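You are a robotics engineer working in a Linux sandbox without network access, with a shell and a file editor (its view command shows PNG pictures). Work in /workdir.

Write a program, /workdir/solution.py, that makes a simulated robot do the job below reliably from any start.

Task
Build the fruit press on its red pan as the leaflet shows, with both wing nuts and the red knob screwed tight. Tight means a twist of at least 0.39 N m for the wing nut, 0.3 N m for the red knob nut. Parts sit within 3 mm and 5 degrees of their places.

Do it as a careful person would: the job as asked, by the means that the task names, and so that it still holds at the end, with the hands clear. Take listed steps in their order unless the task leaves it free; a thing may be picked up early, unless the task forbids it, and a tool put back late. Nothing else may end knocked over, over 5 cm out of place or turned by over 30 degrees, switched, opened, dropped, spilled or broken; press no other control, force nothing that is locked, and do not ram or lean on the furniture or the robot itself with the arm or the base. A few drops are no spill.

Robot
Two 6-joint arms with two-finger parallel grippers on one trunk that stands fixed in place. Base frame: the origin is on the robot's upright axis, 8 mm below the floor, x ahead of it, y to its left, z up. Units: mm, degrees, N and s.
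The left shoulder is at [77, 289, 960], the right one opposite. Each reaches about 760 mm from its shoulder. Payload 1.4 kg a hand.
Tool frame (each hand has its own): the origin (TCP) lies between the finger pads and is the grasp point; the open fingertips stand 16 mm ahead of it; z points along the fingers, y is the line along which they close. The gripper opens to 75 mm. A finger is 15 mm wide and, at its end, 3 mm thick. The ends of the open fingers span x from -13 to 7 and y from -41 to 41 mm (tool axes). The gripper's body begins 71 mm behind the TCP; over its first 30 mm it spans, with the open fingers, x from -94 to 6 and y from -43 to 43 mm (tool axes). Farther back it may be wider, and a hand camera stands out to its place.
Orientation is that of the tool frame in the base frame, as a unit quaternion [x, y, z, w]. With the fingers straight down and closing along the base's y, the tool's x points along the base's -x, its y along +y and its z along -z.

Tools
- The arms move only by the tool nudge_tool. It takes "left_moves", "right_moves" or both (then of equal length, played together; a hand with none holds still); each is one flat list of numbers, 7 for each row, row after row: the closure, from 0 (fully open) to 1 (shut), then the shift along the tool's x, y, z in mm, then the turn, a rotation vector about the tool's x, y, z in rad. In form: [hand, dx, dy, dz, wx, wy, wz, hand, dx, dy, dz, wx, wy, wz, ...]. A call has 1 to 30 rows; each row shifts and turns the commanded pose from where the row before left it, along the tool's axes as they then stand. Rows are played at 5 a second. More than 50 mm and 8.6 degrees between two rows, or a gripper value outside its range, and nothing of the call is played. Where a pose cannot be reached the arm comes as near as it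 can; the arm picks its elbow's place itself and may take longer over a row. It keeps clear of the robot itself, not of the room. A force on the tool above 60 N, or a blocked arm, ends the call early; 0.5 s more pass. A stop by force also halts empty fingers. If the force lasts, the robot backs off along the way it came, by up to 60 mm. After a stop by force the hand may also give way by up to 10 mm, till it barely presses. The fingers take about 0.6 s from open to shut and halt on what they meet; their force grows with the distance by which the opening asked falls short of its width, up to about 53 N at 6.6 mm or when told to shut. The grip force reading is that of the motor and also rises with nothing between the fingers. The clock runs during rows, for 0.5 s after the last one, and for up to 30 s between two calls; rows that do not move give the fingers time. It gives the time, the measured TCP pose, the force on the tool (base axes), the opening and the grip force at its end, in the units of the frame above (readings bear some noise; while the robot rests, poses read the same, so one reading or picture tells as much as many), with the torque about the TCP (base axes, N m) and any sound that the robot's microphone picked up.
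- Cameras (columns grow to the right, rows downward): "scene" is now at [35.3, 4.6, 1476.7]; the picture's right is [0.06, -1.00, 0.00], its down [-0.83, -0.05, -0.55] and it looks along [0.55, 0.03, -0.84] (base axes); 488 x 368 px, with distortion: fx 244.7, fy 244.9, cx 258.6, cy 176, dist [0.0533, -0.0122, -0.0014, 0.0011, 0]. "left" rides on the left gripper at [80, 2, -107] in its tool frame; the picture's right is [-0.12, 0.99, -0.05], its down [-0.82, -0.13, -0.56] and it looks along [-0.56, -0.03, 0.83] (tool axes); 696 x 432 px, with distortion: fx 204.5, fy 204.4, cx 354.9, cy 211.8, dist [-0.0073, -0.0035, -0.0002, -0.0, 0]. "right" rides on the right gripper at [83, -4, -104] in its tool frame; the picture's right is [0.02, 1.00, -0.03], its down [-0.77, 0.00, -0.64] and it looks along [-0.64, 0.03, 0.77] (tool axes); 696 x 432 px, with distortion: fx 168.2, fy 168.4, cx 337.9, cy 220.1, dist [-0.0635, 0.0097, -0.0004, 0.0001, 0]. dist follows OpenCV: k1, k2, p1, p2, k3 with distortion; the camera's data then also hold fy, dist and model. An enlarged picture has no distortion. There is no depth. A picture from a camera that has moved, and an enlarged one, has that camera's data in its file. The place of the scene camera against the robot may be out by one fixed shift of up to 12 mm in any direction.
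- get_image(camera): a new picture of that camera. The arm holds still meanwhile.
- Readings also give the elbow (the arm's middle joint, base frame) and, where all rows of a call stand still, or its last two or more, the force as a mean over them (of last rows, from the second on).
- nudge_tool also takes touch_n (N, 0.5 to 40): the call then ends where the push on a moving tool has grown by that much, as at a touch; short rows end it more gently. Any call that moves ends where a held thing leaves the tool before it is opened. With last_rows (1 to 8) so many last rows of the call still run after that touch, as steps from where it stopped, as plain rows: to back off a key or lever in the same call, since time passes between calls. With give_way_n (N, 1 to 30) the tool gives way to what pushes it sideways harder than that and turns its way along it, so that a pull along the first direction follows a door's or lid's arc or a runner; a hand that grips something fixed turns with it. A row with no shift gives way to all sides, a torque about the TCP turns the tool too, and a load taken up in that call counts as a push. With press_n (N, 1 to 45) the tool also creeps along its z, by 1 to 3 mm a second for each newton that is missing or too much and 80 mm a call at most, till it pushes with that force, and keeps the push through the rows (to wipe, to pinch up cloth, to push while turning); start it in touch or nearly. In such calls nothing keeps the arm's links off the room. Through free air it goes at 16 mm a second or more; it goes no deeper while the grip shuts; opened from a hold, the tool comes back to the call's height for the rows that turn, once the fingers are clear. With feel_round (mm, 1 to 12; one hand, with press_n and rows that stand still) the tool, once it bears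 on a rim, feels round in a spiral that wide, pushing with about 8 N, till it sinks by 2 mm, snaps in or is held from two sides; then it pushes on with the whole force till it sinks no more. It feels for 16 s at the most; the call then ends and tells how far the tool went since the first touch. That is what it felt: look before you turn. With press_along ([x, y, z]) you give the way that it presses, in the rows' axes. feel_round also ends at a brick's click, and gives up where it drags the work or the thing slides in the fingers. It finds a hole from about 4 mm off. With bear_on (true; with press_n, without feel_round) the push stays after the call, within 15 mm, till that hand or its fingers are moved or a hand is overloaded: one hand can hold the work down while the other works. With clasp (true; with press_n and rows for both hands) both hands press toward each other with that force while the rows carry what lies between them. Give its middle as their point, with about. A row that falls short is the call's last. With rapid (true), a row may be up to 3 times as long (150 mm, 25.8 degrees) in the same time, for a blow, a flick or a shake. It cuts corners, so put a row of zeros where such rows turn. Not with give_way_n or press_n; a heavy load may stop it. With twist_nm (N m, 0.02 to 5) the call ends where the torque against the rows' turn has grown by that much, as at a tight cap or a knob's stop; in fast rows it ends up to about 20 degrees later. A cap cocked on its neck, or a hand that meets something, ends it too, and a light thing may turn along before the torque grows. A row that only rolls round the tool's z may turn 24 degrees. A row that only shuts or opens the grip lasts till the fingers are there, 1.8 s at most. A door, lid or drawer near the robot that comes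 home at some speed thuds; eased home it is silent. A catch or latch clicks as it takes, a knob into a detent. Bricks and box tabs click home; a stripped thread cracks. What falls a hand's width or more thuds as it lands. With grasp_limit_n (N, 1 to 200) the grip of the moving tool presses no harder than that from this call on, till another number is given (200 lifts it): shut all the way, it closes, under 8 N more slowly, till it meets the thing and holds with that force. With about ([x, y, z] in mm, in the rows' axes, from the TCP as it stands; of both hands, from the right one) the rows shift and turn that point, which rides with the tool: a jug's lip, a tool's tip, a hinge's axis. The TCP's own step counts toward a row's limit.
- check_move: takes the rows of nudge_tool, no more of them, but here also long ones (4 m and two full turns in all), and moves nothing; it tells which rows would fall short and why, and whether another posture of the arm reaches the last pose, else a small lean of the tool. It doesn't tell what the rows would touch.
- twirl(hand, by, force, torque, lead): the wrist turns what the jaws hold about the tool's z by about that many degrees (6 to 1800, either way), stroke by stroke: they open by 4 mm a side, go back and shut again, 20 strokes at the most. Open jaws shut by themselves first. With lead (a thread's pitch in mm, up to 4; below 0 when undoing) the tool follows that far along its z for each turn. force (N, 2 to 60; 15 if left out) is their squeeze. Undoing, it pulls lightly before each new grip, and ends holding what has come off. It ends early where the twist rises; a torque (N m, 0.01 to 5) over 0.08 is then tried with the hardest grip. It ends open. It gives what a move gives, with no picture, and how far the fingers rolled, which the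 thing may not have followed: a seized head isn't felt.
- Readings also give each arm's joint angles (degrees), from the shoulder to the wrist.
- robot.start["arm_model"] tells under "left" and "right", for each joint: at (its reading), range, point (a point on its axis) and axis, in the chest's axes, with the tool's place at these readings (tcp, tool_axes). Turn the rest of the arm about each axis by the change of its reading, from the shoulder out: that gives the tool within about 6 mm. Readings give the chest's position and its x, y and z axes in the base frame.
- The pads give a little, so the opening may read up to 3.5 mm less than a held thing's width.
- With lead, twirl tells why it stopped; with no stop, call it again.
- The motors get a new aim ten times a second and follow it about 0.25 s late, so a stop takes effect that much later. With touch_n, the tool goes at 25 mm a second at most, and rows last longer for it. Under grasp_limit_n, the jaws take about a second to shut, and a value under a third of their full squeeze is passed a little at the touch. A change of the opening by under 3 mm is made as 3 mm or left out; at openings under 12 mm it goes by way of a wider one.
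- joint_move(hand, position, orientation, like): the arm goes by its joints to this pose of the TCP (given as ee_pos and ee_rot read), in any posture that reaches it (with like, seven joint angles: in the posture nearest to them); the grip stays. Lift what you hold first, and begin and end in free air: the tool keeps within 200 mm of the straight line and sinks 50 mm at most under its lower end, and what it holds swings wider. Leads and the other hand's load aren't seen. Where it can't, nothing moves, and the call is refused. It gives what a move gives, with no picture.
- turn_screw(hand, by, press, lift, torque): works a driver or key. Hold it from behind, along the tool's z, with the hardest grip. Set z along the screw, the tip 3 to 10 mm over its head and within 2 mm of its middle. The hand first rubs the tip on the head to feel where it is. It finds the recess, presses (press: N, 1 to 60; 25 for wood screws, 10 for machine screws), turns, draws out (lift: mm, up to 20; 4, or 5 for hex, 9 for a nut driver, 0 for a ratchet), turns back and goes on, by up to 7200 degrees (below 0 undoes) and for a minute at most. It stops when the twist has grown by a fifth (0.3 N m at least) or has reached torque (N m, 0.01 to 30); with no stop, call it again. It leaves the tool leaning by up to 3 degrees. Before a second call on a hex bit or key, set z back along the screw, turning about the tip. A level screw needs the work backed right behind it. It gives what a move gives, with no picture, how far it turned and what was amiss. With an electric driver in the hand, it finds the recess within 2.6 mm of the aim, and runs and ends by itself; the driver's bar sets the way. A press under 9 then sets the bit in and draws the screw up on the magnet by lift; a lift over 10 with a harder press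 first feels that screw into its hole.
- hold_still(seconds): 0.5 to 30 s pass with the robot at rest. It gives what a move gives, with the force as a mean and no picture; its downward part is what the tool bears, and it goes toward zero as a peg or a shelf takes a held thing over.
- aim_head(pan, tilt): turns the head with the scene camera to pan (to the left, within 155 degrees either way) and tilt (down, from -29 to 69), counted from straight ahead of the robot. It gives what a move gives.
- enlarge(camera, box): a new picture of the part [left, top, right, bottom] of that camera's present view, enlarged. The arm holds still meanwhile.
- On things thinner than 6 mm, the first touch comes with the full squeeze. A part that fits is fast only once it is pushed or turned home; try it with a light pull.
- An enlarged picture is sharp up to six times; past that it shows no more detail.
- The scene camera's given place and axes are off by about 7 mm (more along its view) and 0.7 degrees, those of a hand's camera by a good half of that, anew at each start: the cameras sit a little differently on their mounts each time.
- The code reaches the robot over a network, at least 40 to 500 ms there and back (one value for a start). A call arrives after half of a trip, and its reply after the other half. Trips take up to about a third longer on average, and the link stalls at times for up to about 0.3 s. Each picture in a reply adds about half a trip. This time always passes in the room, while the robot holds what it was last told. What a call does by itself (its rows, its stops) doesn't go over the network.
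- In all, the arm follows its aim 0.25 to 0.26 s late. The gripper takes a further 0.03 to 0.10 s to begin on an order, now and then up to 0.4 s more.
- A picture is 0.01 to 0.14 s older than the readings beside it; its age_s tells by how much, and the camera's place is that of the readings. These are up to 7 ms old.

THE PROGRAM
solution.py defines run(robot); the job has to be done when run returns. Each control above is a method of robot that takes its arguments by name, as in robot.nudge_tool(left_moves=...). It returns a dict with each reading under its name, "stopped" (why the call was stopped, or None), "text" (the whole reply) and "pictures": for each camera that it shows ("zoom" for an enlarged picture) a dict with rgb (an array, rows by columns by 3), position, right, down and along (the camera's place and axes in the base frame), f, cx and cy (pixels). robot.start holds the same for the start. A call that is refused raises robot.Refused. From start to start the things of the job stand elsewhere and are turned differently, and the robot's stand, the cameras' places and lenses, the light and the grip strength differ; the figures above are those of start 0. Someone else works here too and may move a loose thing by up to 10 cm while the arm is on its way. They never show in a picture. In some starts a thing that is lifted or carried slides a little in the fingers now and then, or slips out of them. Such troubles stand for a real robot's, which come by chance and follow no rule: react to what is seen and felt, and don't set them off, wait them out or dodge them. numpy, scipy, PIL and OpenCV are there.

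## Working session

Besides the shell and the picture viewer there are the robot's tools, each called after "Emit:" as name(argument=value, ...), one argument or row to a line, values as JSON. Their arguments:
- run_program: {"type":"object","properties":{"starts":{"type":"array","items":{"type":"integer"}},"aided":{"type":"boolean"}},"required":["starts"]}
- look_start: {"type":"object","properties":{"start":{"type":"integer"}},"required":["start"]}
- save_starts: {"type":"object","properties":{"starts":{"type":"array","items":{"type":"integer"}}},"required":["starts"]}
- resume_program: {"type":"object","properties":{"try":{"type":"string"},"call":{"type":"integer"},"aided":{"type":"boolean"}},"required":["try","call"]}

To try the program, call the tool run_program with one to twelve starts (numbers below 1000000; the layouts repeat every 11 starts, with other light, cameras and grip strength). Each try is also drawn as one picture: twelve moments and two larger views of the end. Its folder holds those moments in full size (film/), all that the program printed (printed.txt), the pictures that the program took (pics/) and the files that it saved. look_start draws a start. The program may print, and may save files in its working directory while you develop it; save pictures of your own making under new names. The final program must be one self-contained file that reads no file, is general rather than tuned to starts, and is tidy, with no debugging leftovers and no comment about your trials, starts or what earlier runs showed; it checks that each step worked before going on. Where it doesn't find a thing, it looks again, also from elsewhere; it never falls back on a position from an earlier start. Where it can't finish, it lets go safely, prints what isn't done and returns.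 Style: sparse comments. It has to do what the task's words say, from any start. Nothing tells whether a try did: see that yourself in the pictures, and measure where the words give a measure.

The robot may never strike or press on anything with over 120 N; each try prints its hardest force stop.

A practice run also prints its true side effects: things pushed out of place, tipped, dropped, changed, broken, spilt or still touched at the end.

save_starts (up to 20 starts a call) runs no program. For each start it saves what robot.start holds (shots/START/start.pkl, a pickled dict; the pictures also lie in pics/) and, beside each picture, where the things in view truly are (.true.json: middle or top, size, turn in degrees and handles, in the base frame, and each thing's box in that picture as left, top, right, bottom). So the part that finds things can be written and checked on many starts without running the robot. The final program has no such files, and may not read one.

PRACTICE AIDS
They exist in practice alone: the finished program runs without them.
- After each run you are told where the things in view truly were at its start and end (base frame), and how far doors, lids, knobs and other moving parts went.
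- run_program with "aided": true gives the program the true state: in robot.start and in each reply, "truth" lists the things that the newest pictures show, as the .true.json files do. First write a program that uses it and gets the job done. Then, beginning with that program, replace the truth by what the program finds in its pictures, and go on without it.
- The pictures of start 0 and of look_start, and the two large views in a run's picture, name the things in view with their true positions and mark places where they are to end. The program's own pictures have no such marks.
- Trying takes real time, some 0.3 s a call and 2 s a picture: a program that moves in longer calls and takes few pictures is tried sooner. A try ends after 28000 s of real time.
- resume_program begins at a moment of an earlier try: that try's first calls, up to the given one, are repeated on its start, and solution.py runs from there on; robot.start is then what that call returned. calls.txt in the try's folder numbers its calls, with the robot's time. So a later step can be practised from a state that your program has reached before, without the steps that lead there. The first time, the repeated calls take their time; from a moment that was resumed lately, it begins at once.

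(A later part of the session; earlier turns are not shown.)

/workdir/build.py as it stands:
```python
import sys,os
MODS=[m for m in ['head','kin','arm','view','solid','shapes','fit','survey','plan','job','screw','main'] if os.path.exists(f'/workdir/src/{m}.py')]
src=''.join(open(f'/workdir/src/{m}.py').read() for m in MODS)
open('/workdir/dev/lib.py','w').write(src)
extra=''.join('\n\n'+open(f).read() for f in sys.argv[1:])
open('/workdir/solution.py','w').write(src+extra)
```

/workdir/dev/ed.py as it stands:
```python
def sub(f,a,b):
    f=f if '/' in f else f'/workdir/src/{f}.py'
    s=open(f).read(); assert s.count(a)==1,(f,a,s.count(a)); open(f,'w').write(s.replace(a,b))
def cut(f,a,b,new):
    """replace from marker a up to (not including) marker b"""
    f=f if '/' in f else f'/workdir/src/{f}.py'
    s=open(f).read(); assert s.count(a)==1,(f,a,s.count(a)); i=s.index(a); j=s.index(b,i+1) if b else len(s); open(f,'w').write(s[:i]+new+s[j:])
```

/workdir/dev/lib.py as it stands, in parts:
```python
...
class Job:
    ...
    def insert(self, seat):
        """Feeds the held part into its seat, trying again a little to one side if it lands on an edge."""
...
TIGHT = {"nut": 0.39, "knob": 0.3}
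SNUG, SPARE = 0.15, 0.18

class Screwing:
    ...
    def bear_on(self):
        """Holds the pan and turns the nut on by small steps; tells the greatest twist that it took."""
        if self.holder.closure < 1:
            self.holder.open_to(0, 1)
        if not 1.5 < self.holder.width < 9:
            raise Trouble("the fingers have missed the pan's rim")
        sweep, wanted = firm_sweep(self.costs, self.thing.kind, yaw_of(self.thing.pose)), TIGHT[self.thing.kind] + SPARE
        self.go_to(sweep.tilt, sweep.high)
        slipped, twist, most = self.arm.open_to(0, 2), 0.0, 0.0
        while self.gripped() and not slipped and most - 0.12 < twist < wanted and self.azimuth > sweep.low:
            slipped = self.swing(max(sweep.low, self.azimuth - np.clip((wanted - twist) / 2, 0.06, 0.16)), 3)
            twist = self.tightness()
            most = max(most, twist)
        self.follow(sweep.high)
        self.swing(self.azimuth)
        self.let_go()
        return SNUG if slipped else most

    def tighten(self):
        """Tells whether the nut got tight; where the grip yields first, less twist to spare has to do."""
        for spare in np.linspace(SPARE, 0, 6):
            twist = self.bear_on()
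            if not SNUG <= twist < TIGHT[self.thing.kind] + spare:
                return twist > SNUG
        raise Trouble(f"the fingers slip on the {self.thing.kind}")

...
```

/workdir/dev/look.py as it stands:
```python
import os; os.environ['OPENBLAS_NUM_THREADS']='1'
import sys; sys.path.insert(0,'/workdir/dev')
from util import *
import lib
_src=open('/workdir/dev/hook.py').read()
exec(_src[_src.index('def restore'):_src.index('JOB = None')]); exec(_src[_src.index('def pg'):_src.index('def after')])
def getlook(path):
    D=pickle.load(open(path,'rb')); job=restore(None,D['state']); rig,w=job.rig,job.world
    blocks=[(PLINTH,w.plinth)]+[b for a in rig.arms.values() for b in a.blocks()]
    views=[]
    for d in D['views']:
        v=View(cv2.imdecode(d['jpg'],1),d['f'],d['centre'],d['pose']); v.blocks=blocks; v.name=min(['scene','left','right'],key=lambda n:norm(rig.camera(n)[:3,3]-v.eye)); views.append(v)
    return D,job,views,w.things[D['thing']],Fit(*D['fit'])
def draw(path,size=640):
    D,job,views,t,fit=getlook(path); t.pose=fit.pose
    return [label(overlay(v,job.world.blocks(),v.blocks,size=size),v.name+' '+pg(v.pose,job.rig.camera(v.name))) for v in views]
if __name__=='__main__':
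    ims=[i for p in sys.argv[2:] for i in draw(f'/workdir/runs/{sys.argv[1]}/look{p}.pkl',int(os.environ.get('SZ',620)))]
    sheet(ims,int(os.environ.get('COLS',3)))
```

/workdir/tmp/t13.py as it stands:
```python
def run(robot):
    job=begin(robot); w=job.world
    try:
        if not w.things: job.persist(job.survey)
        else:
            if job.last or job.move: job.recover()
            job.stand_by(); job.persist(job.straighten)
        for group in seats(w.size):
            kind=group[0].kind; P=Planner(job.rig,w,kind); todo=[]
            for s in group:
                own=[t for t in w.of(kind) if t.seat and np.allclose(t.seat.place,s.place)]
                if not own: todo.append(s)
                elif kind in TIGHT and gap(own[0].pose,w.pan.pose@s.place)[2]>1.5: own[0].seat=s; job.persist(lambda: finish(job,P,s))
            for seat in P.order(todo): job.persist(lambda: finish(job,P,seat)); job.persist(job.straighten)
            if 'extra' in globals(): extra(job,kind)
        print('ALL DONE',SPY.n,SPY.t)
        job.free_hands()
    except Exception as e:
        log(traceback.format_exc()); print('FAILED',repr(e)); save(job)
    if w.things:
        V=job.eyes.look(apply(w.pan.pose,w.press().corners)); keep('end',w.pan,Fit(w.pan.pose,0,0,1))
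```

```bash
cd /workdir && cat > tmp/x2.py <<'E'
def extra(job,kind):
    if kind=='plate': raise RuntimeError('enough')
E
python3 build.py dev/hook.py tmp/x2.py tmp/t13.py
```

```text
(no output)
```

Emit:
resume_program(
  try="034_start11",
  call=426,
  aided=true,
)

```text
start 11: the program ran to its end; ended at 912 s after 88 calls; force stops 0; side effects: none; picture: runs/035_start11/film.png
truly, at the start (base frame, mm): press pan middle [570.0, 83.0, 839.0], turned -96.0 degrees; foot ring middle [574.0, 381.0, 762.0], turned -129.0 degrees; oak stave middle [499.0, -147.0, 800.0], turned -137.0 degrees; oak stave middle [573.0, -178.0, 800.0], turned -81.0 degrees; oak stave middle [472.0, -121.0, 800.0], turned 86.0 degrees; oak stave middle [688.0, -291.0, 795.0], turned 127.0 degrees; oak stave middle [663.0, -112.0, 795.0], turned 3.0 degrees; oak stave middle [727.0, -131.0, 795.0], turned -101.0 degrees; oak stave middle [772.0, -175.0, 795.0], turned 62.0 degrees; oak stave middle [678.0, -192.0, 795.0], turned 173.0 degrees; long sleeve middle [522.0, -255.0, 783.0], turned 155.0 degrees; short sleeve middle [468.0, -259.0, 774.0], turned -105.0 degrees; long sleeve middle [487.0, -203.0, 783.0], turned -140.0 degrees; short sleeve middle [477.0, -321.0, 774.0], turned -8.0 degrees; top hoop middle [414.0, 365.0, 762.0], turned -92.0 degrees; press plate middle [408.0, -158.0, 815.0], turned 114.0 degrees
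truly, at the end (base frame, mm): press pan middle [570.0, 83.0, 839.0], turned -96.0 degrees; foot ring middle [579.0, 82.0, 773.0], turned -97.0 degrees; oak stave middle [611.0, 41.0, 815.0], turned -141.0 degrees; oak stave middle [621.0, 114.0, 815.0], turned -52.0 degrees; oak stave middle [631.0, 76.0, 815.0], turned 83.0 degrees; oak stave middle [527.0, 88.0, 815.0], turned 83.0 degrees; oak stave middle [573.0, 31.0, 815.0], turned -6.0 degrees; oak stave middle [538.0, 50.0, 815.0], turned -52.0 degrees; oak stave middle [546.0, 123.0, 815.0], turned 39.0 degrees; oak stave middle [586.0, 134.0, 815.0], turned 173.0 degrees; long sleeve middle [589.0, 170.0, 807.0], turned -73.0 degrees; short sleeve middle [468.0, -259.0, 774.0], turned -105.0 degrees; long sleeve middle [569.0, -6.0, 807.0], turned -30.0 degrees; short sleeve middle [477.0, -321.0, 774.0], turned -8.0 degrees; top hoop middle [579.0, 81.0, 845.0], turned -96.0 degrees; press plate middle [580.0, 82.0, 827.0], turned 170.0 degrees
state 426 0.0007194968717365025
431 askew 1
469 askew 1
FAILED RuntimeError('enough')
```

```bash
cd /workdir; cut -c1-150 runs/035_start11/log.txt | grep -v "STATE" | head -60; COLS=3 SZ=500 python3 dev/look.py 035_start11 431_lean 469_lean
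```

```text
 431   765   585     anchor q0.59 s3.0 [ 0.2  0.1 -0.5][ 0.  -0.   0.1]
 431   765   586   ASKEW ['[-0.5  0.8  1.1][ 6.6  0.  -0.2][-36.8 -36.8]']
 436   779   594     descended [-0.4 -0.8 -1.6][ 0.1  0.1 -0.2] [-1.4 -0.5  0.1]
 443   790   606     anchor q0.58 s3.0 [ 0.3 -0.  -0.2][ 0. -0.  0.]
 443   790   607   ASKEW []
 443   790   611 MOVE hoop [403.1 364.9 752.8] left direct cost 2.7 tilt 30 w 2.7 short 20.0
 447   801   617     standing q0.65 s1.4 [-0.  -0.1  0.6][ 0.1 -0.1  0.2]
 450   806   620     descended [0.2 0.4 0. ][-0.1 -0.3 -0.3] [-0.9 -0.5 -0.5]
 451   808   621     gripped 2.0 [0.1 0.4 0. ] [-0.5 -0.7 -0.1]
 455   812   628     anchor q0.52 s2.0 [ 0.9  0.5 -0.6][-0.  -0.   0.2]
 455   812   629     in_hand q0.65 s2.0 [ 0.1 -0.9  1.2][ 0.6 -0.3 -0.2]
 456   816   631     aimed [-0.2 -0.3  1.5] [ 3.3 -1.4 -0.1]
 457   818   633     sink 81.9 [0.6 0.6 2.2] [ 0.6 -0.1 -1.4] 2.0
 458   820   636     sink 51.0 [0.1 0.9 3.5] [ 1.9  0.2 -0.5] 2.0
 459   822   638     sink 20.0 [0.1 0.9 0.9] [-0.5  0.   0.4] 2.0
 464   825   645     anchor q0.44 s2.0 [ 0.8  0.4 -0.9][ 0.  -0.  -0.1]
 464   825   646   SEATED hoop q0.62 s1.7 [-1.1 -0.1 -0.1][-0.2 -0.2  0.5]
 469   834   653     anchor q0.54 s3.0 [ 0.3  0.  -0.3][ 0.  -0.  -0.1]
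 469   834   655   ASKEW ['[ 0.  -0.7  0.9][-6.2 -0.   0.5][-36.8  36.8]']
 474   848   662     descended [1.5 1.5 1.2][ 0.1 -0.2  0.2] [-0.1 -0.1 -0.3]
 481   859   677     anchor q0.56 s3.0 [ 0.4  0.  -0.3][ 0. -0. -0.]
 481   859   678   ASKEW []
 481   859   678 MOVE plate [ 395.1 -158.8  753.5] left direct cost 0.6 tilt 38 w 20.4 short 0.0
 485   869   685     standing q0.74 s1.9 [ 1.1 -0.2 -1.1][ 0.  -0.2 -0. ]
 491   879   690     descended [0.4 0.6 0.9][0.  0.1 0. ] [ 0.9 -0.4 -0.5]
 492   880   691     gripped 19.2 [1.1 0.  1.1] [0.2 0.3 0.6]
 496   885   699     anchor q0.54 s1.9 [ 0.6  0.1 -0.4][ 0.   0.  -0.1]
 496   885   699     in_hand q0.78 s2.7 [-0.3 -0.2 -1.2][ 0.   0.1 -0. ]
 497   889   703     aimed [-0.2 -0.5  0.4] [ 1.7 -0.8 -0.4]
 498   891   704     sink 85.8 [-0.4  0.2  0.5] [ 1.9 -0.8 -1.4] 19.2
 499   893   706     sink 56.7 [ 0.2 -0.3  0.5] [ 0.4 -0.8 -0.5] 19.2
 500   895   707     sink 27.6 [-0.1  0.2 -1.7] [ 0.6  0.3 -0.2] 19.2
 501   897   709     sink -1.5 [-0.2  0.1 -2.5] [-3.7  1.1 -1.1] 19.2
 506   900   714     anchor q0.50 s2.6 [ 0.6  0.1 -0.4][ 0.  0. -0.]
 506   900   715   SEATED plate q0.67 s0.9 [-0.5 -1.1  0.5][-0.3  0.   0. ]
 511   909   722     anchor q0.58 s3.0 [ 0.3 -0.  -0.4][ 0.  -0.  -0.1]
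 511   909   723   ASKEW []
 511   909   723 Traceback (most recent call last):
  File "solution.py", line 2609, in run
    if 'extra' in globals(): extra(job,kind)
                             ~~~~~^^^^^^^^^^
  File "solution.py", line 2592, in extra
    if kind=='plate': raise RuntimeError('enough')
                      ^^^^^^^^^^^^^^^^^^^^^^^^^^^^
RuntimeError: enough
```

View /workdir/tmp/a.png

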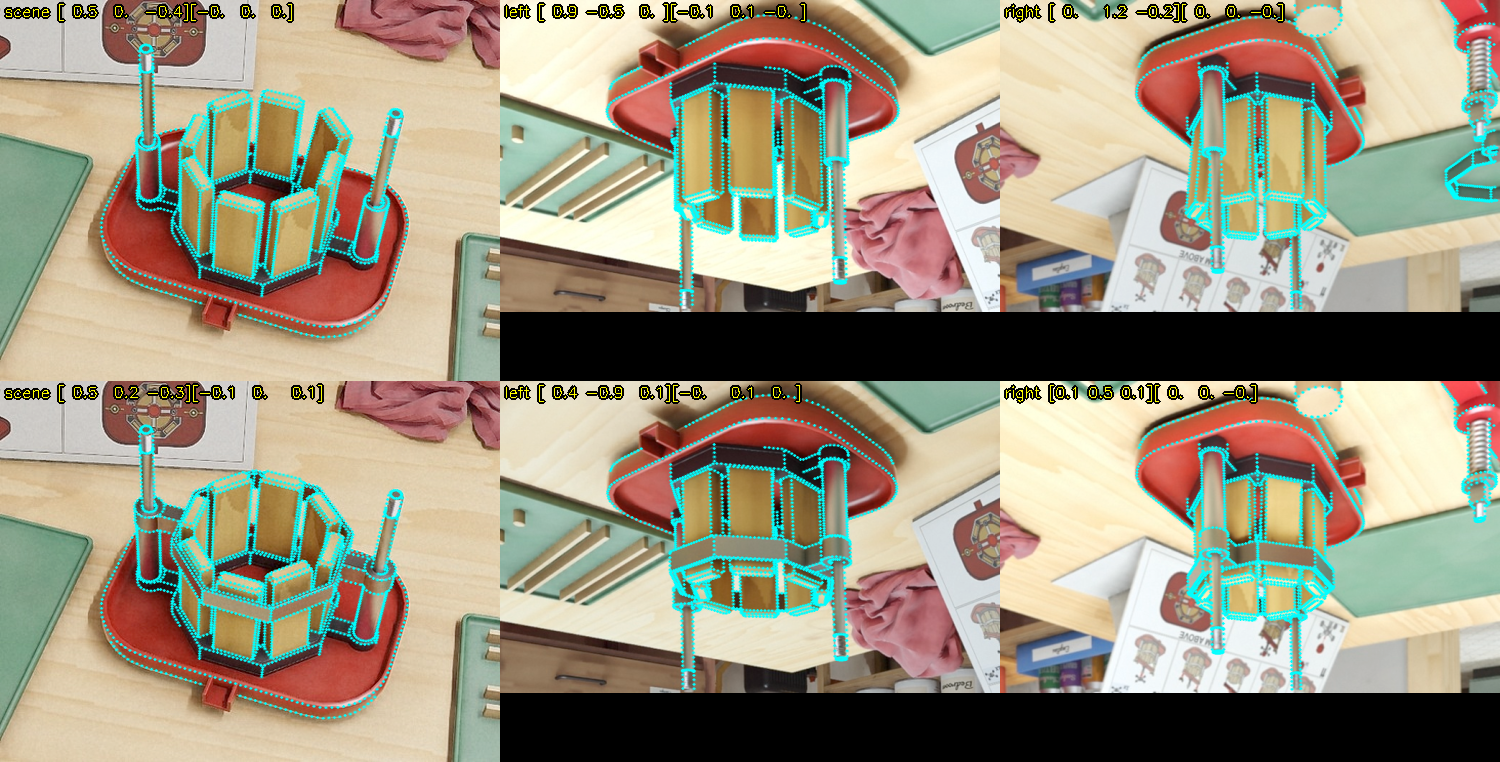

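```bash
cd /workdir && python3 - <<'E'
import sys; sys.path.insert(0,'dev')
from ed import *
sub('screw','SNUG, SPARE = 0.15, 0.18','SNUG, SPARE = 0.15, 1.62')
sub('screw','TIGHT[self.thing.kind] + SPARE','TIGHT[self.thing.kind] * SPARE')
sub('screw','np.linspace(SPARE, 0, 6)','np.linspace(SPARE, 1, 6)')
sub('screw','TIGHT[self.thing.kind] + spare','TIGHT[self.thing.kind] * spare')
E
python3 build.py dev/hook.py tmp/t13.py; df -h /workdir | tail -1; du -sh runs
```

```text
/dev/vda        252G  4.3G   77G   6% /
2.7G	runs
```

Emit:
run_program(
  starts=[22,23,25,26],
  aided=true,
)

```text
start 22: the program ran to its end; ended at 2099 s after 1042 calls; force stops 0; side effects: none; picture: runs/036_start22/film.png
truly, at the start (base frame, mm): press pan middle [570.0, 83.0, 839.0], turned -96.0 degrees; foot ring middle [574.0, 381.0, 762.0], turned -129.0 degrees; oak stave middle [499.0, -147.0, 800.0], turned -137.0 degrees; oak stave middle [573.0, -178.0, 800.0], turned -81.0 degrees; oak stave middle [472.0, -121.0, 800.0], turned 86.0 degrees; oak stave middle [688.0, -291.0, 795.0], turned 127.0 degrees; oak stave middle [663.0, -112.0, 795.0], turned 3.0 degrees; oak stave middle [727.0, -131.0, 795.0], turned -101.0 degrees; oak stave middle [772.0, -175.0, 795.0], turned 62.0 degrees; oak stave middle [678.0, -192.0, 795.0], turned 173.0 degrees; long sleeve middle [522.0, -255.0, 783.0], turned 155.0 degrees; short sleeve middle [468.0, -259.0, 774.0], turned -105.0 degrees; long sleeve middle [487.0, -203.0, 783.0], turned -140.0 degrees; short sleeve middle [477.0, -321.0, 774.0], turned -8.0 degrees; top hoop middle [414.0, 365.0, 762.0], turned -92.0 degrees; press plate middle [408.0, -158.0, 815.0], turned 114.0 degrees
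truly, at the end (base frame, mm): press pan middle [569.0, 83.0, 839.0], turned -97.0 degrees; foot ring middle [577.0, 82.0, 773.0], turned -97.0 degrees; oak stave middle [610.0, 40.0, 815.0], turned -142.0 degrees; oak stave middle [619.0, 113.0, 815.0], turned -52.0 degrees; oak stave middle [629.0, 76.0, 815.0], turned 83.0 degrees; oak stave middle [572.0, 30.0, 815.0], turned 173.0 degrees; oak stave middle [536.0, 49.0, 815.0], turned -52.0 degrees; oak stave middle [526.0, 88.0, 815.0], turned -97.0 degrees; oak stave middle [545.0, 123.0, 815.0], turned 38.0 degrees; oak stave middle [583.0, 134.0, 815.0], turned 173.0 degrees; long sleeve middle [589.0, 169.0, 806.0], turned -12.0 degrees; short sleeve middle [589.0, 169.0, 874.0], turned -111.0 degrees; long sleeve middle [567.0, -6.0, 807.0], turned -169.0 degrees; short sleeve middle [567.0, -6.0, 874.0], turned 13.0 degrees; top hoop middle [578.0, 82.0, 845.0], turned -97.0 degrees; press plate middle [576.0, 81.0, 827.0], turned 157.0 degrees
ALL DONE 1039 2094.4

start 23: the program ran to its end; ended at 1946 s after 903 calls; force stops 0; side effects: none; picture: runs/036_start23/film.png
truly, at the start (base frame, mm): press pan middle [388.0, -153.0, 843.0], turned -96.0 degrees; foot ring middle [273.0, 156.0, 763.0], turned 109.0 degrees; oak stave middle [315.0, -414.0, 802.0], turned 111.0 degrees; oak stave middle [347.0, -454.0, 802.0], turned 88.0 degrees; oak stave middle [375.0, -408.0, 802.0], turned -84.0 degrees; oak stave middle [473.0, -420.0, 797.0], turned 176.0 degrees; oak stave middle [505.0, -385.0, 797.0], turned -22.0 degrees; oak stave middle [489.0, -494.0, 797.0], turned -38.0 degrees; oak stave middle [561.0, -546.0, 797.0], turned 179.0 degrees; oak stave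 middle [399.0, -572.0, 802.0], turned 88.0 degrees; long sleeve middle [268.0, -537.0, 785.0], turned -71.0 degrees; short sleeve middle [273.0, -384.0, 776.0], turned 15.0 degrees; long sleeve middle [270.0, -469.0, 785.0], turned -151.0 degrees; short sleeve middle [283.0, -568.0, 776.0], turned -139.0 degrees; top hoop middle [433.0, 137.0, 763.0], turned -67.0 degrees; press plate middle [207.0, -411.0, 818.0], turned 163.0 degrees
truly, at the end (base frame, mm): press pan middle [388.0, -150.0, 843.0], turned -99.0 degrees; foot ring middle [397.0, -151.0, 775.0], turned 81.0 degrees; oak stave middle [451.0, -159.0, 819.0], turned -99.0 degrees; oak stave middle [429.0, -195.0, 819.0], turned -144.0 degrees; oak stave middle [353.0, -183.0, 819.0], turned 126.0 degrees; oak stave middle [389.0, -205.0, 819.0], turned -9.0 degrees; oak stave middle [406.0, -98.0, 819.0], turned -8.0 degrees; oak stave middle [344.0, -144.0, 819.0], turned 81.0 degrees; oak stave middle [365.0, -107.0, 819.0], turned -143.0 degrees; oak stave middle [440.0, -119.0, 819.0], turned 126.0 degrees; long sleeve middle [383.0, -243.0, 809.0], turned 123.0 degrees; short sleeve middle [382.0, -243.0, 880.0], turned 4.0 degrees; long sleeve middle [411.0, -61.0, 809.0], turned -17.0 degrees; short sleeve middle [411.0, -61.0, 880.0], turned -73.0 degrees; top hoop middle [397.0, -152.0, 850.0], turned -99.0 degrees; press plate middle [396.0, -151.0, 831.0], turned 141.0 degrees
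416 askew 1
ALL DONE 900 1941.2

start 25: the program ran to its end; ended at 2843 s after 1192 calls; force stops 0; side effects: none; picture: runs/036_start25/film.png
truly, at the start (base frame, mm): press pan middle [559.0, 142.0, 829.0], turned -69.0 degrees; foot ring middle [379.0, 401.0, 747.0], turned -42.0 degrees; oak stave middle [534.0, -119.0, 787.0], turned 96.0 degrees; oak stave middle [540.0, -178.0, 787.0], turned 96.0 degrees; oak stave middle [573.0, -228.0, 787.0], turned 97.0 degrees; oak stave middle [583.0, -322.0, 787.0], turned 139.0 degrees; oak stave middle [779.0, -256.0, 782.0], turned 6.0 degrees; oak stave middle [685.0, -169.0, 782.0], turned -108.0 degrees; oak stave middle [711.0, -230.0, 782.0], turned 133.0 degrees; oak stave middle [678.0, -96.0, 782.0], turned 93.0 degrees; long sleeve middle [456.0, -234.0, 770.0], turned 76.0 degrees; short sleeve middle [453.0, -127.0, 760.0], turned -156.0 degrees; long sleeve middle [460.0, -195.0, 770.0], turned 178.0 degrees; short sleeve middle [507.0, -290.0, 760.0], turned -54.0 degrees; top hoop middle [540.0, 424.0, 747.0], turned 136.0 degrees; press plate middle [375.0, -158.0, 804.0], turned -167.0 degrees
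truly, at the end (base frame, mm): press pan middle [560.0, 141.0, 829.0], turned -68.0 degrees; foot ring middle [569.0, 145.0, 759.0], turned -68.0 degrees; oak stave middle [590.0, 93.0, 804.0], turned -158.0 degrees; oak stave middle [621.0, 123.0, 804.0], turned -113.0 degrees; oak stave middle [592.0, 197.0, 804.0], turned 157.0 degrees; oak stave middle [621.0, 166.0, 804.0], turned 112.0 degrees; oak stave middle [548.0, 197.0, 804.0], turned 22.0 degrees; oak stave middle [517.0, 125.0, 804.0], turned -68.0 degrees; oak stave middle [517.0, 167.0, 804.0], turned -113.0 degrees; oak stave middle [547.0, 94.0, 804.0], turned 157.0 degrees; long sleeve middle [604.0, 57.0, 795.0], turned -174.0 degrees; short sleeve middle [605.0, 57.0, 868.0], turned 155.0 degrees; long sleeve middle [534.0, 233.0, 795.0], turned -139.0 degrees; short sleeve middle [533.0, 233.0, 868.0], turned 93.0 degrees; top hoop middle [569.0, 145.0, 836.0], turned 112.0 degrees; press plate middle [571.0, 144.0, 817.0], turned -116.0 degrees
800 the press is not where it was
ALL DONE 1189 2835.4

start 26: the program ran to its end; ended at 1994 s after 896 calls; force stops 0; side effects: none; picture: runs/036_start26/film.png
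truly, at the start (base frame, mm): press pan middle [446.0, -61.0, 841.0], turned -89.0 degrees; foot ring middle [283.0, 207.0, 763.0], turned 96.0 degrees; oak stave middle [444.0, -282.0, 802.0], turned 95.0 degrees; oak stave middle [422.0, -335.0, 802.0], turned 99.0 degrees; oak stave middle [454.0, -396.0, 802.0], turned 95.0 degrees; oak stave middle [578.0, -409.0, 797.0], turned -60.0 degrees; oak stave middle [487.0, -403.0, 802.0], turned 117.0 degrees; oak stave middle [482.0, -326.0, 802.0], turned 80.0 degrees; oak stave middle [567.0, -345.0, 797.0], turned -55.0 degrees; oak stave middle [619.0, -358.0, 797.0], turned -83.0 degrees; long sleeve middle [388.0, -261.0, 785.0], turned 15.0 degrees; short sleeve middle [412.0, -396.0, 776.0], turned 53.0 degrees; long sleeve middle [366.0, -304.0, 785.0], turned 15.0 degrees; short sleeve middle [388.0, -450.0, 776.0], turned -96.0 degrees; top hoop middle [439.0, 200.0, 763.0], turned 94.0 degrees; press plate middle [294.0, -309.0, 817.0], turned 65.0 degrees
truly, at the end (base frame, mm): press pan middle [445.0, -61.0, 841.0], turned -89.0 degrees; foot ring middle [454.0, -62.0, 775.0], turned 91.0 degrees; oak stave middle [455.0, -115.0, 818.0], turned -180.0 degrees; oak stave middle [492.0, -99.0, 818.0], turned -134.0 degrees; oak stave middle [401.0, -63.0, 818.0], turned -89.0 degrees; oak stave middle [491.0, -24.0, 818.0], turned -44.0 degrees; oak stave middle [417.0, -100.0, 818.0], turned -44.0 degrees; oak stave middle [508.0, -61.0, 818.0], turned 91.0 degrees; oak stave middle [454.0, -9.0, 818.0], turned 1.0 degrees; oak stave middle [417.0, -24.0, 818.0], turned 46.0 degrees; long sleeve middle [454.0, 29.0, 809.0], turned 21.0 degrees; short sleeve middle [454.0, 28.0, 878.0],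 turned 108.0 degrees; long sleeve middle [455.0, -151.0, 809.0], turned -170.0 degrees; short sleeve middle [455.0, -152.0, 878.0], turned -59.0 degrees; top hoop middle [454.0, -61.0, 848.0], turned 91.0 degrees; press plate middle [455.0, -63.0, 830.0], turned 59.0 degrees
402 askew 1
ALL DONE 893 1988.8
```

```bash
cd /workdir; cp solution.py tmp/sol_036.py; for s in 22 23 25 26; do echo "== $s"; grep "BORE\|BEAR\|SCREW\|TROUBLE\|!!" runs/036_start$s/log.txt | cut -c1-150; tail -1 runs/036_start$s/log.txt | cut -c1-60;  done
```

```text
== 22
 623  1122  1234 SCREW nut right [ 52.5 -15.   75. ]
 671  1279  1503   !! nudge_tool stopped in row 10 (right hand): the torque grew by the amount asked; the commanded pose is now the measured one ['sto
 674  1280  1508   BEAR yaw 130 [ 7.9 67.5 20.  90. ]
 688  1303  1590   BORE 0.77 held 4.5 [-0.2  0.3 -1.2][-0.1  0.4  0.2] [-0.2  0.8  0.2]
 737  1395  1696 SCREW nut left [ 52.5 -75.   15. ]
 783  1548  2036   !! nudge_tool stopped in row 13 (left hand): the torque grew by the amount asked; the commanded pose is now the measured one ['stop
 786  1550  2042   BEAR yaw 128 [ 47.3  37.5 305.  320. ]
 800  1571  2115   BORE 0.10 held 5.4 [-0.5  0.1 -1.2][-0.1 -0.3  0.2] [ 2.   1.3 -1.3]
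 809  1586  2171   !! nudge_tool stopped in row 3 (left hand): the torque grew by the amount asked; the commanded pose is now the measured one ['stopp
 812  1588  2180   BEAR yaw 122 [ 38.   37.5 -35.   35. ]
 829  1616  2298   BORE 0.65 held 5.4 [ 0.2 -0.5 -1.2][-0.3 -0.8  0.5] [ 1.   0.3 -0.6]
 896  1732  2440 SCREW knob right [67.5  5.  75. ]
 995  2029  3172   !! nudge_tool stopped in row 8 (right hand): the torque grew by the amount asked; the commanded pose is now the measured one ['stop
 998  2031  3176   BEAR yaw 83 [ 8.9 60.  10.  60. ]
1015  2056  3264   BORE 0.46 held 4.2 [-0.3 -0.4  0.6][ 0.  -0.   0.2] [-0.7  0.2  0.9]
1015  2056  3264   BEAR yaw 83 [ 8.9 60.  10.  60. ]
1030  2078  3347   BORE 0.58 held 4.2 [-0.5 -0.4  0.8][ 0.  -0.   0.2] [0.1 1.  1.4]
1039  2094  3382   ASKEW []
== 23
 565  1021  1180 SCREW nut right [ 15. -80. 100.]
 598  1167  1430   !! nudge_tool stopped in row 11 (right hand): the torque grew by the amount asked; the commanded pose is now the measured one ['sto
 601  1168  1435   BEAR yaw 42 [  5.    7.5 -60.   10. ]
 618  1196  1518   BORE 0.70 held 5.0 [-2.8  0.   0.9][0.  1.9 1.1] [-0.7  1.9  1.6]
 667  1292  1643 SCREW nut left [ 30. -90.   0.]
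 719  1482  2044   !! nudge_tool stopped in row 9 (left hand): the torque grew by the amount asked; the commanded pose is now the measured one ['stopp
 722  1484  2050   BEAR yaw 46 [  5.6  37.5 -55.   15. ]
 739  1512  2154   BORE 0.74 held 4.3 [ 0.2  0.6 -0.4][-0.3 -0.1  0.3] [-0.2  1.4  0.1]
 801  1628  2312 SCREW knob right [ 37.5 -30.   90. ]
 871  1896  2937   !! nudge_tool stopped in row 16 (right hand): the torque grew by the amount asked; the commanded pose is now the measured one ['sto
 874  1897  2943   BEAR yaw 81 [ 8.1 22.5 15.  65. ]
 891  1924  3044   BORE 0.51 held 5.0 [1.1 0.6 0.2][-0.2 -0.7 -0.5] [ 0.7 -1.9 -0.1]
 900  1941  3080   ASKEW []
== 25
 675  1499  1523 SCREW nut right [82.5 -5.  85. ]
 737  1717  1928   !! nudge_tool stopped in row 8 (right hand): the torque grew by the amount asked; the commanded pose is now the measured one ['stop
 740  1718  1944   BEAR yaw -129 [13.6 60.  -5.  30. ]
 756  1750  2074   BORE 0.40 held 4.9 [-1.  -0.7  1.5][-0.1 -0.1 -0.4] [-0.2 -1.3  0.8]
 756  1750  2074   BEAR yaw -161 [ 45.6  75.  -15.   10. ]
 773  1783  2205   BORE 0.53 held 4.9 [-1.2 -0.9  1.5][-0.2 -0.1 -0.4] [ 0.4 -0.5  2.1]
 773  1783  2205   BEAR yaw -170 [48.1 52.5 10.  25. ]
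 786  1809  2299   BORE 0.15 held 4.9 [-1.1 -0.7  1.5][-0.1 -0.1 -0.4] [ 0.  -1.2  0.6]
 800  1840  2420 TROUBLE the press is not where it was ['let_go', 'look', 'seated', 'anchor']
 820  1858  2479 SCREW nut right [75. -5. 85.]
 826  1888  2489   BEAR yaw 176 [33.  82.5 25.  95. ]
 842  1917  2582   BORE 0.21 held 4.6 [-0.2 -0.4 -1.1][ 0.1 -0.2 -0.5] [ 0.1  0.2 -0.1]
 842  1917  2582   BEAR yaw -175 [41.  82.5 25.  95. ]
 855  1943  2665   BORE 0.05 held 4.6 [-0.2 -0.4 -1.1][ 0.1 -0.2 -0.5] [ 1.1 -0.5 -0.4]
 863  1963  2733   !! nudge_tool stopped in row 2 (right hand): the torque grew by the amount asked; the commanded pose is now the measured one ['stop
 866  1965  2747   BEAR yaw -173 [48.3 60.   0.  15. ]
 880  1991  2841   BORE 0.33 held 4.6 [-0.2 -0.3 -1.4][ 0.1 -0.2 -0.5] [-0.3 -0.1 -0.9]
 880  1991  2841   BEAR yaw -176 [40.1 82.5 25.  95. ]
 894  2018  2952   BORE 0.93 held 4.6 [-0.2 -0.4 -1.5][ 0.1 -0.2 -0.5] [ 0.7 -0.8  0.3]
 935  2112  3081 SCREW nut left [ 22.5 -60.   30. ]
 987  2308  3416   !! nudge_tool stopped in row 12 (left hand): the torque grew by the amount asked; the commanded pose is now the measured one ['stop
 990  2310  3424   BEAR yaw -120 [  5.2  22.5 -45.   25. ]
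1006  2342  3521   BORE 0.72 held 5.5 [-2.5 -1.  -1.3][-0.1  0.9 -0.1] [1.6 0.1 1.6]
1076  2498  3674 SCREW knob left [ 45. -65.  25.]
1146  2756  4250   !! nudge_tool stopped in row 16 (left hand): the torque grew by the amount asked; the commanded pose is now the measured one ['stop
1149  2757  4261   BEAR yaw 25 [  7.6  37.5 -45.    5. ]
1166  2790  4379   BORE 0.34 held 5.8 [-2.  -0.7  1.3][-0.3  0.7 -0.1] [ 2.7  1.3 -0.3]
1166  2790  4379   BEAR yaw 112 [  7.6  37.5 -45.    5. ]
1180  2815  4475   BORE 0.53 held 5.8 [-2.1 -0.6  1.4][-0.3  0.7 -0.1] [ 1.4  1.6 -0.3]
1189  2835  4520   ASKEW []
== 26
 552  1060  1193 SCREW nut left [ 30. -85.   5.]
 612  1268  1526   !! nudge_tool stopped in row 5 (left hand): the torque grew by the amount asked; the commanded pose is now the measured one ['stopp
 615  1270  1532   BEAR yaw -99 [  9.   37.5 -45.   25. ]
 628  1293  1594   BORE 0.64 held 4.3 [-0.5  1.1  0.3][-0.   0.2 -0.1] [-0.1 -0.6  0.3]
 661  1360  1679 SCREW nut right [ 15. -25.  65.]
 720  1566  2124   !! nudge_tool stopped in row 14 (right hand): the torque grew by the amount asked; the commanded pose is now the measured one ['sto
 723  1567  2131   BEAR yaw 78 [  5.1  15.  -25.   45. ]
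 739  1596  2242   BORE 0.67 held 4.5 [-0.7  0.1  0.4][-0.1  0.3 -0.2] [ 0.8 -1.5  0.4]
 802  1716  2400 SCREW knob right [ 45. -30.  90.]
 863  1940  2885   !! nudge_tool stopped in row 5 (right hand): the torque grew by the amount asked; the commanded pose is now the measured one ['stop
 866  1941  2891   BEAR yaw 91 [ 7.4 30.  -5.  45. ]
 884  1971  3016   BORE 0.49 held 4.8 [-0.7 -0.2 -0.9][-0.   0.1  0.2] [-1.4  1.7  0.8]
 893  1989  3054   ASKEW []
```

View /workdir/runs/036_start25/film.png

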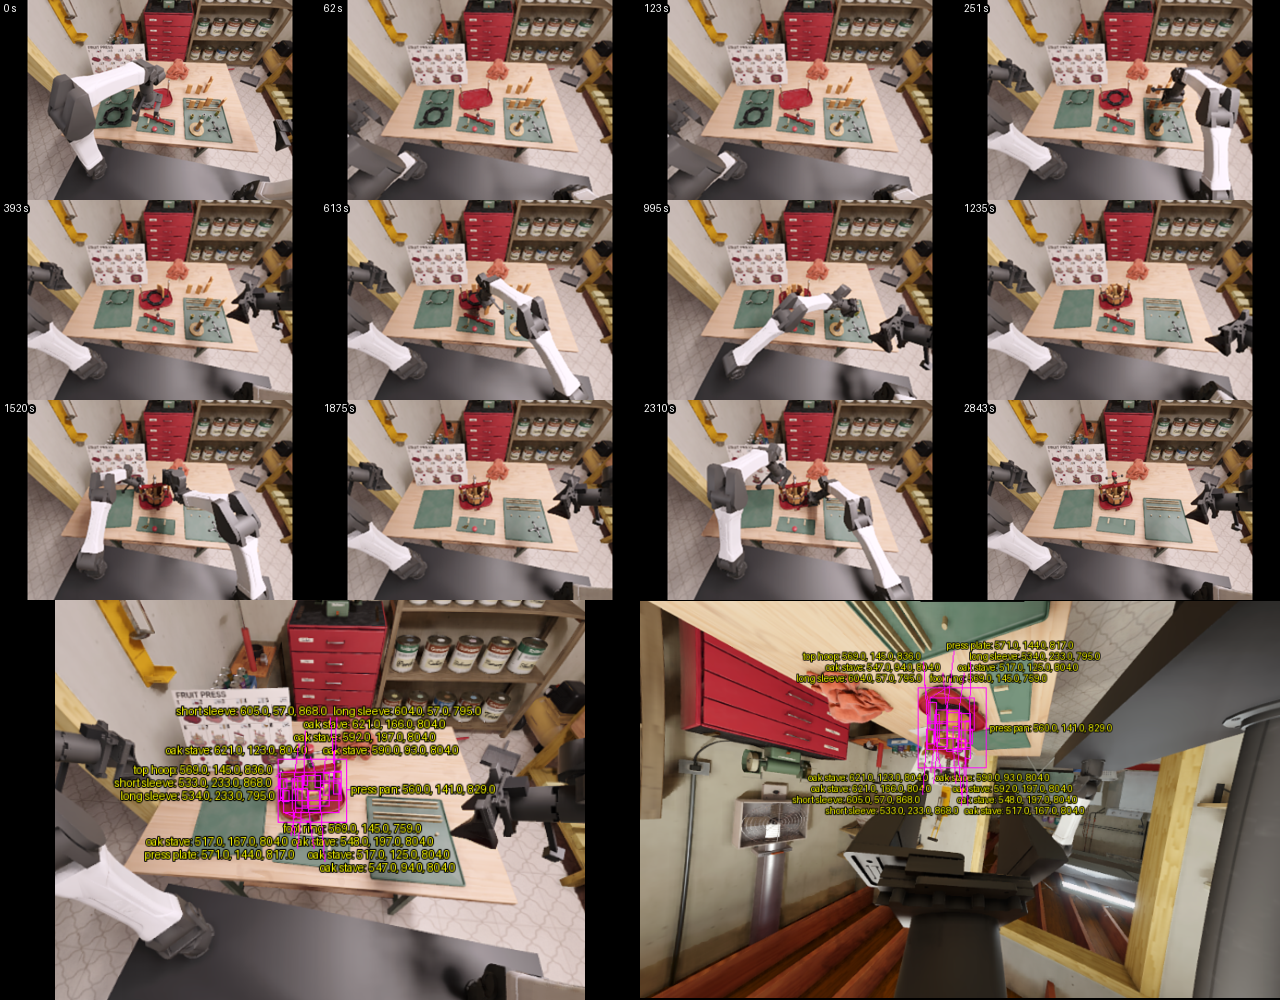

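```bash
cd /workdir && awk '$1>=735 && $1<=895' runs/036_start25/log.txt | grep -v "STATE\| pan \[\|standing\|STROKE\|PRESS" | cut -c1-4,17-135 | sed 's/  */ /g' | grep -v "anchor q0.[4-9]"
```

```text
 735 swing -5 [-1.1 -0.6 0. ][-0.2 0.1 -1.1] [3.5 1.5 0.5] tw 0.01 w 43.8 G 59.9 H [ 0.6 -0.1 -0.1]
 736 swing 85 [0.1 0.4 1.6][0.2 0.2 0.3] [-1.5 -0.8 0.4] tw -0.00 w 60.6 G 0.1 H [ 0.6 -0.1 -0.1]
 737 !! nudge_tool stopped in row 8 (right hand): the torque grew by the amount asked; the commanded pose is now the meas
 737 swing -5 [0. 0. 0.][0. 0. 0.] [-0.3 -0.1 0. ] tw 0.01 w 18.6 G 60.7 H [ 1.1 -0. -0.1]
 740 SEATED nut q0.75 s0.7 [ 0.9 -0.1 -1.1][ 1. -0.3 120.2]
 740 BEAR yaw -129 [13.6 60. -5. 30. ]
 744 SEATED nut q0.57 s1.0 [ 0.9 0.1 -1. ][ 0. -0.1 120.5]
 747 descended [-0.6 0.4 0.9][-0. 0.2 -0.1] [-0.6 0. 0.3]
 749 swing 21 [-0.4 -0.4 1.5][ 0.1 0.5 -1.2] [-1.4 -1.2 0. ] tw 0.13 w 19.7 G 60.0 H [-1.1 -0.7 -0.4]
 750 swing 12 [-0.4 -0.4 1.3][ 0. 0.2 -1.2] [3.1 0.2 0. ] tw 0.19 w 20.0 G 59.9 H [-1. -0.6 -0.4]
 751 swing 2 [-0.3 -0.5 1.5][ 0.3 -0.3 -2. ] [ 2. -0.3 -0.1] tw 0.25 w 20.0 G 59.9 H [-1. -0.7 -0.4]
 752 swing -5 [-0.3 -0.8 1.3][ 0.1 -0.5 -2.2] [ 1.8 -2.6 -0.5] tw 0.41 w 19.7 G 59.9 H [-1. -0.7 -0.4]
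 753 swing -3 [-0.3 -0.2 0.9][-0.1 0.3 -0.4] [ 2.1 1.7 -0.4] tw -0.05 w 20.0 G 60.3 H [-1.1 -0.7 -0.4]
 756 SEATED nut q0.51 s0.9 [ 1.3 -0.7 -0.8][-0.5 0.2 88.2]
 756 BORE 0.40 held 4.9 [-1. -0.7 1.5][-0.1 -0.1 -0.4] [-0.2 -1.3 0.8]
 756 BEAR yaw -161 [ 45.6 75. -15. 10. ]
 759 SEATED nut q0.57 s0.8 [-1.5 -0.4 -0.7][-0.1 -0.7 88.7]
 764 descended [-0. 1.2 0.5][-0.1 0.1 -0.1] [-0.2 0.4 -0.6]
 766 swing 1 [ 0.1 -2.3 1.4][ 0. 0.1 -1.4] [2.2 1.3 1.4] tw 0.17 w 19.4 G 59.5 H [-1.1 -0.7 -0.4]
 767 swing -8 [ 0.4 -2.5 1.5][ 0.5 -0.5 -2.4] [ 0.6 -1.5 -0.7] tw 0.51 w 19.7 G 59.7 H [-1.1 -0.7 -0.4]
 768 swing -12 [ 0.5 -2.5 1.5][ 0.7 -0.6 -2.7] [ 0.5 -2.3 -0.2] tw 0.44 w 19.7 G 60.1 H [-1.1 -0.7 -0.4]
 769 swing -15 [ 0.4 -2.4 1.7][ 0.7 -0.8 -2.3] [-1.6 -2.8 0.3] tw 0.54 w 19.7 G 59.9 H [-1.2 -0.9 -0.4]
 770 swing -13 [-0.4 0.6 1.3][ 0.6 -0.2 -0.5] [1. 1.2 2. ] tw 0.08 w 19.4 G 59.9 H [-1.2 -0.9 -0.4]
 773 SEATED nut q0.66 s0.7 [ 0. 0.6 -1.3][ 0.5 -0.2 79.1]
 773 BORE 0.53 held 4.9 [-1.2 -0.9 1.5][-0.2 -0.1 -0.4] [ 0.4 -0.5 2.1]
 773 BEAR yaw -170 [48.1 52.5 10. 25. ]
 776 SEATED nut q0.56 s1.5 [-0.2 0.6 -0.9][ 0. 0.2 79.6]
 779 descended [-0.2 0.2 -1.5][-0.1 0.2 -0.1] [0. 0.5 0.6]
 781 swing 16 [ 1.4 -0.3 -1.5][ 0.2 -0.1 -0.9] [-1.1 -1.4 -1. ] tw 0.01 w 19.4 G 60.1 H [-1.2 -0.9 -0.4]
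 782 swing 10 [ 1.8 -0.7 -1.1][ 0.3 -0.1 -1. ] [-2.7 -1.9 0.9] tw 0.16 w 18.8 G 59.9 H [-1.2 -0.9 -0.4]
 783 swing 11 [ 1.4 0.4 -2. ][ 0.3 -0. -0.1] [ 1.2 1.6 -2.5] tw -0.04 w 18.8 G 59.4 H [-1.1 -0.7 -0.4]
 786 SEATED nut q0.47 s0.9 [ 0. 0.4 -0.9][ 1.5 1.3 67.5]
 786 BORE 0.15 held 4.9 [-1.1 -0.7 1.5][-0.1 -0.1 -0.4] [ 0. -1.2 0.6]
 789 SEATED nut q0.57 s1.0 [-0.4 0.3 -1. ][-0.5 -0.1 79.7]
 795 descended [0. 1.7 2.3][ 0.1 0.1 -0.1] [-0.4 0.2 -0.1]
 796 swing 11 [16.8 -3.6 -2.1][ 1.9 -1.2 -0.3] [-15.7 -8.6 3.9] tw 0.69 w 60.6 G 0.1 H [-3.3 -1.7 -0.5]
 797 swing -5 [ 7.1 -5.3 -1.5][0.9 0.3 0.1] [-15. -5.3 3.8] tw 0.62 w 4.6 G 59.8 H [-2.9 -1. -1. ]
 800 TROUBLE the press is not where it was ['let_go', 'look', 'seated', 'anchor']
 820 SCREW nut right [75. -5. 85.]
 825 descended [-0.8 -0.8 -1.7][-0.1 0.1 -0.3] [ 0. -0.4 0.3]
 826 BEAR yaw 176 [33. 82.5 25. 95. ]
 830 SEATED nut q0.51 s1.2 [ 2.1 -1.2 -0.2][-0.7 -2.5 69. ]
 835 descended [ 0. 0.8 -1.2][0.1 0.1 0.1] [-0.4 -0.8 0.7]
 837 swing 86 [-2. -1.6 -0.4][-0.6 1.6 -0. ] [3.6 2.1 0.4] tw 0.21 w 42.9 G 55.5 H [-0.2 -0.4 -0.4]
 838 swing 77 [-3. 0.1 0. ][-0.4 2.1 1.1] [ 1.2 2.2 -1. ] tw -0.14 w 41.2 G 58.9 H [-0.2 -0.4 -0.5]
 839 swing 76 [-0.9 -0.4 0.2][-0.3 2.1 0.2] [ 1.7 2.2 -0.9] tw -0.14 w 41.2 G 57.7 H [-0.2 -0.4 -0.5]
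 842 SEATED nut q0.66 s1.0 [-0.7 -0.3 -1.1][ 1.4 -0.1 73. ]
 842 BORE 0.21 held 4.6 [-0.2 -0.4 -1.1][ 0.1 -0.2 -0.5] [ 0.1 0.2 -0.1]
 842 BEAR yaw -175 [41. 82.5 25. 95. ]
 845 anchor q0.39 s0.6 [ 0.6 -0.1 0. ][-0. -0. 0.9]
 845 SEATED nut q0.64 s1.1 [-1.1 -0.3 -1.2][ 0.5 0.4 73.1]
 848 descended [-0.4 -0.2 -2.1][-0.5 0.3 0.2] [-4.1 -1.7 0.7]
 850 swing 86 [-1.4 -1.4 -2.3][-1. 1.7 -0.1] [ 1.1 0.4 -1.6] tw 0.05 w 43.2 G 56.2 H [-0.2 -0.4 -0.5]
 851 swing 77 [-2.5 -0.5 -2.1][-0.9 1.8 1.2] [ 3.6 3.3 -0.8] tw -0.13 w 41.5 G 59.1 H [-0.2 -0.4 -0.5]
 852 swing 75 [-0.9 -1.1 -2. ][-0.8 1.7 0.3] [ 2.4 3. -0.9] tw -0.13 w 41.5 G 58.9 H [-0.2 -0.4 -0.5]
 855 SEATED nut q0.64 s1.0 [-0.9 -0.4 -1.1][ 1.6 -0.3 73.1]
 855 BORE 0.05 held 4.6 [-0.2 -0.4 -1.1][ 0.1 -0.2 -0.5] [ 1.1 -0.5 -0.4]
 858 SEATED nut q0.51 s0.8 [-1.1 -0.9 -1. ][ 1. -1.4 72.2]
 861 descended [-1. 1.7 0.1][-0. 0.2 0. ] [-0.2 -0.7 0.6]
 862 swing 4 [0.7 1.5 0.6][-0.1 0. 0.3] [-0.6 -0.9 0.6] tw -0.00 w 60.6 G 0.0 H [-0.2 -0.4 -0.5]
 863 !! nudge_tool stopped in row 2 (right hand): the torque grew by the amount asked; the commanded pose is now the meas
 863 swing -5 [0. 0. 0.][0. 0. 0.] [0.2 1.2 0.8] tw 0.04 w 18.8 G 59.8 H [-0.2 -0.3 -0.5]
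 866 SEATED nut q0.71 s0.7 [ 0.3 -1. -1. ][ 1.4 0.5 74.9]
 866 BEAR yaw -173 [48.3 60. 0. 15. ]
 869 SEATED nut q0.53 s0.9 [-0.1 -1.4 -1. ][-0.8 -0.9 73.1]
 873 descended [-0.1 0.7 1.2][ 0.3 0.1 -0.3] [-0.3 -0.1 0.5]
 875 swing 6 [-0.3 -0.1 1.1][ 0.1 0.1 -0.9] [-0.7 -1. -0.2] tw 0.16 w 18.8 G 60.4 H [-0.2 -0.3 -0.5]
 876 swing 0 [-0.5 -0.3 1.3][ 0.3 -0.2 -2.2] [-1.3 -1.1 -0.4] tw 0.35 w 19.1 G 59.8 H [-0.2 -0.3 -0.5]
 877 swing 2 [-0.4 -0.2 0.7][ 0.3 0.3 -0.4] [ 2.8 2.4 -0.2] tw 0.10 w 19.1 G 60.1 H [-0.2 -0.3 -0.5]
 880 SEATED nut q0.66 s0.7 [-1. 0.1 -1.8][-1.6 -1.8 72. ]
 880 BORE 0.33 held 4.6 [-0.2 -0.3 -1.4][ 0.1 -0.2 -0.5] [-0.3 -0.1 -0.9]
 880 BEAR yaw -176 [40.1 82.5 25. 95. ]
 883 SEATED nut q0.59 s1.1 [-0.9 -0.1 -1.5][ 0.3 0.3 72.8]
 888 descended [0.5 0.4 3. ][-0.1 -0.4 -0.1] [-4.2 -0.8 0.1]
 890 swing 86 [-1.3 -1.6 2.4][-0. 0.7 0.2] [ 6.5 3.4 -0.2] tw 0.95 w 43.5 G 58.7 H [-0.2 -0.4 -0.5]
 891 swing 86 [-0.3 -1.6 2.8][-0. 0.6 -0. ] [ 2.4 1.2 -0.5] tw 0.73 w 43.5 G 58.8 H [-0.2 -0.4 -0.5]
 894 SEATED nut q0.62 s1.1 [-1. -0.3 -1.2][ 0.7 -0.2 72.9]
 894 BORE 0.93 held 4.6 [-0.2 -0.4 -1.5][ 0.1 -0.2 -0.5] [ 0.7 -0.8 0.3]
```

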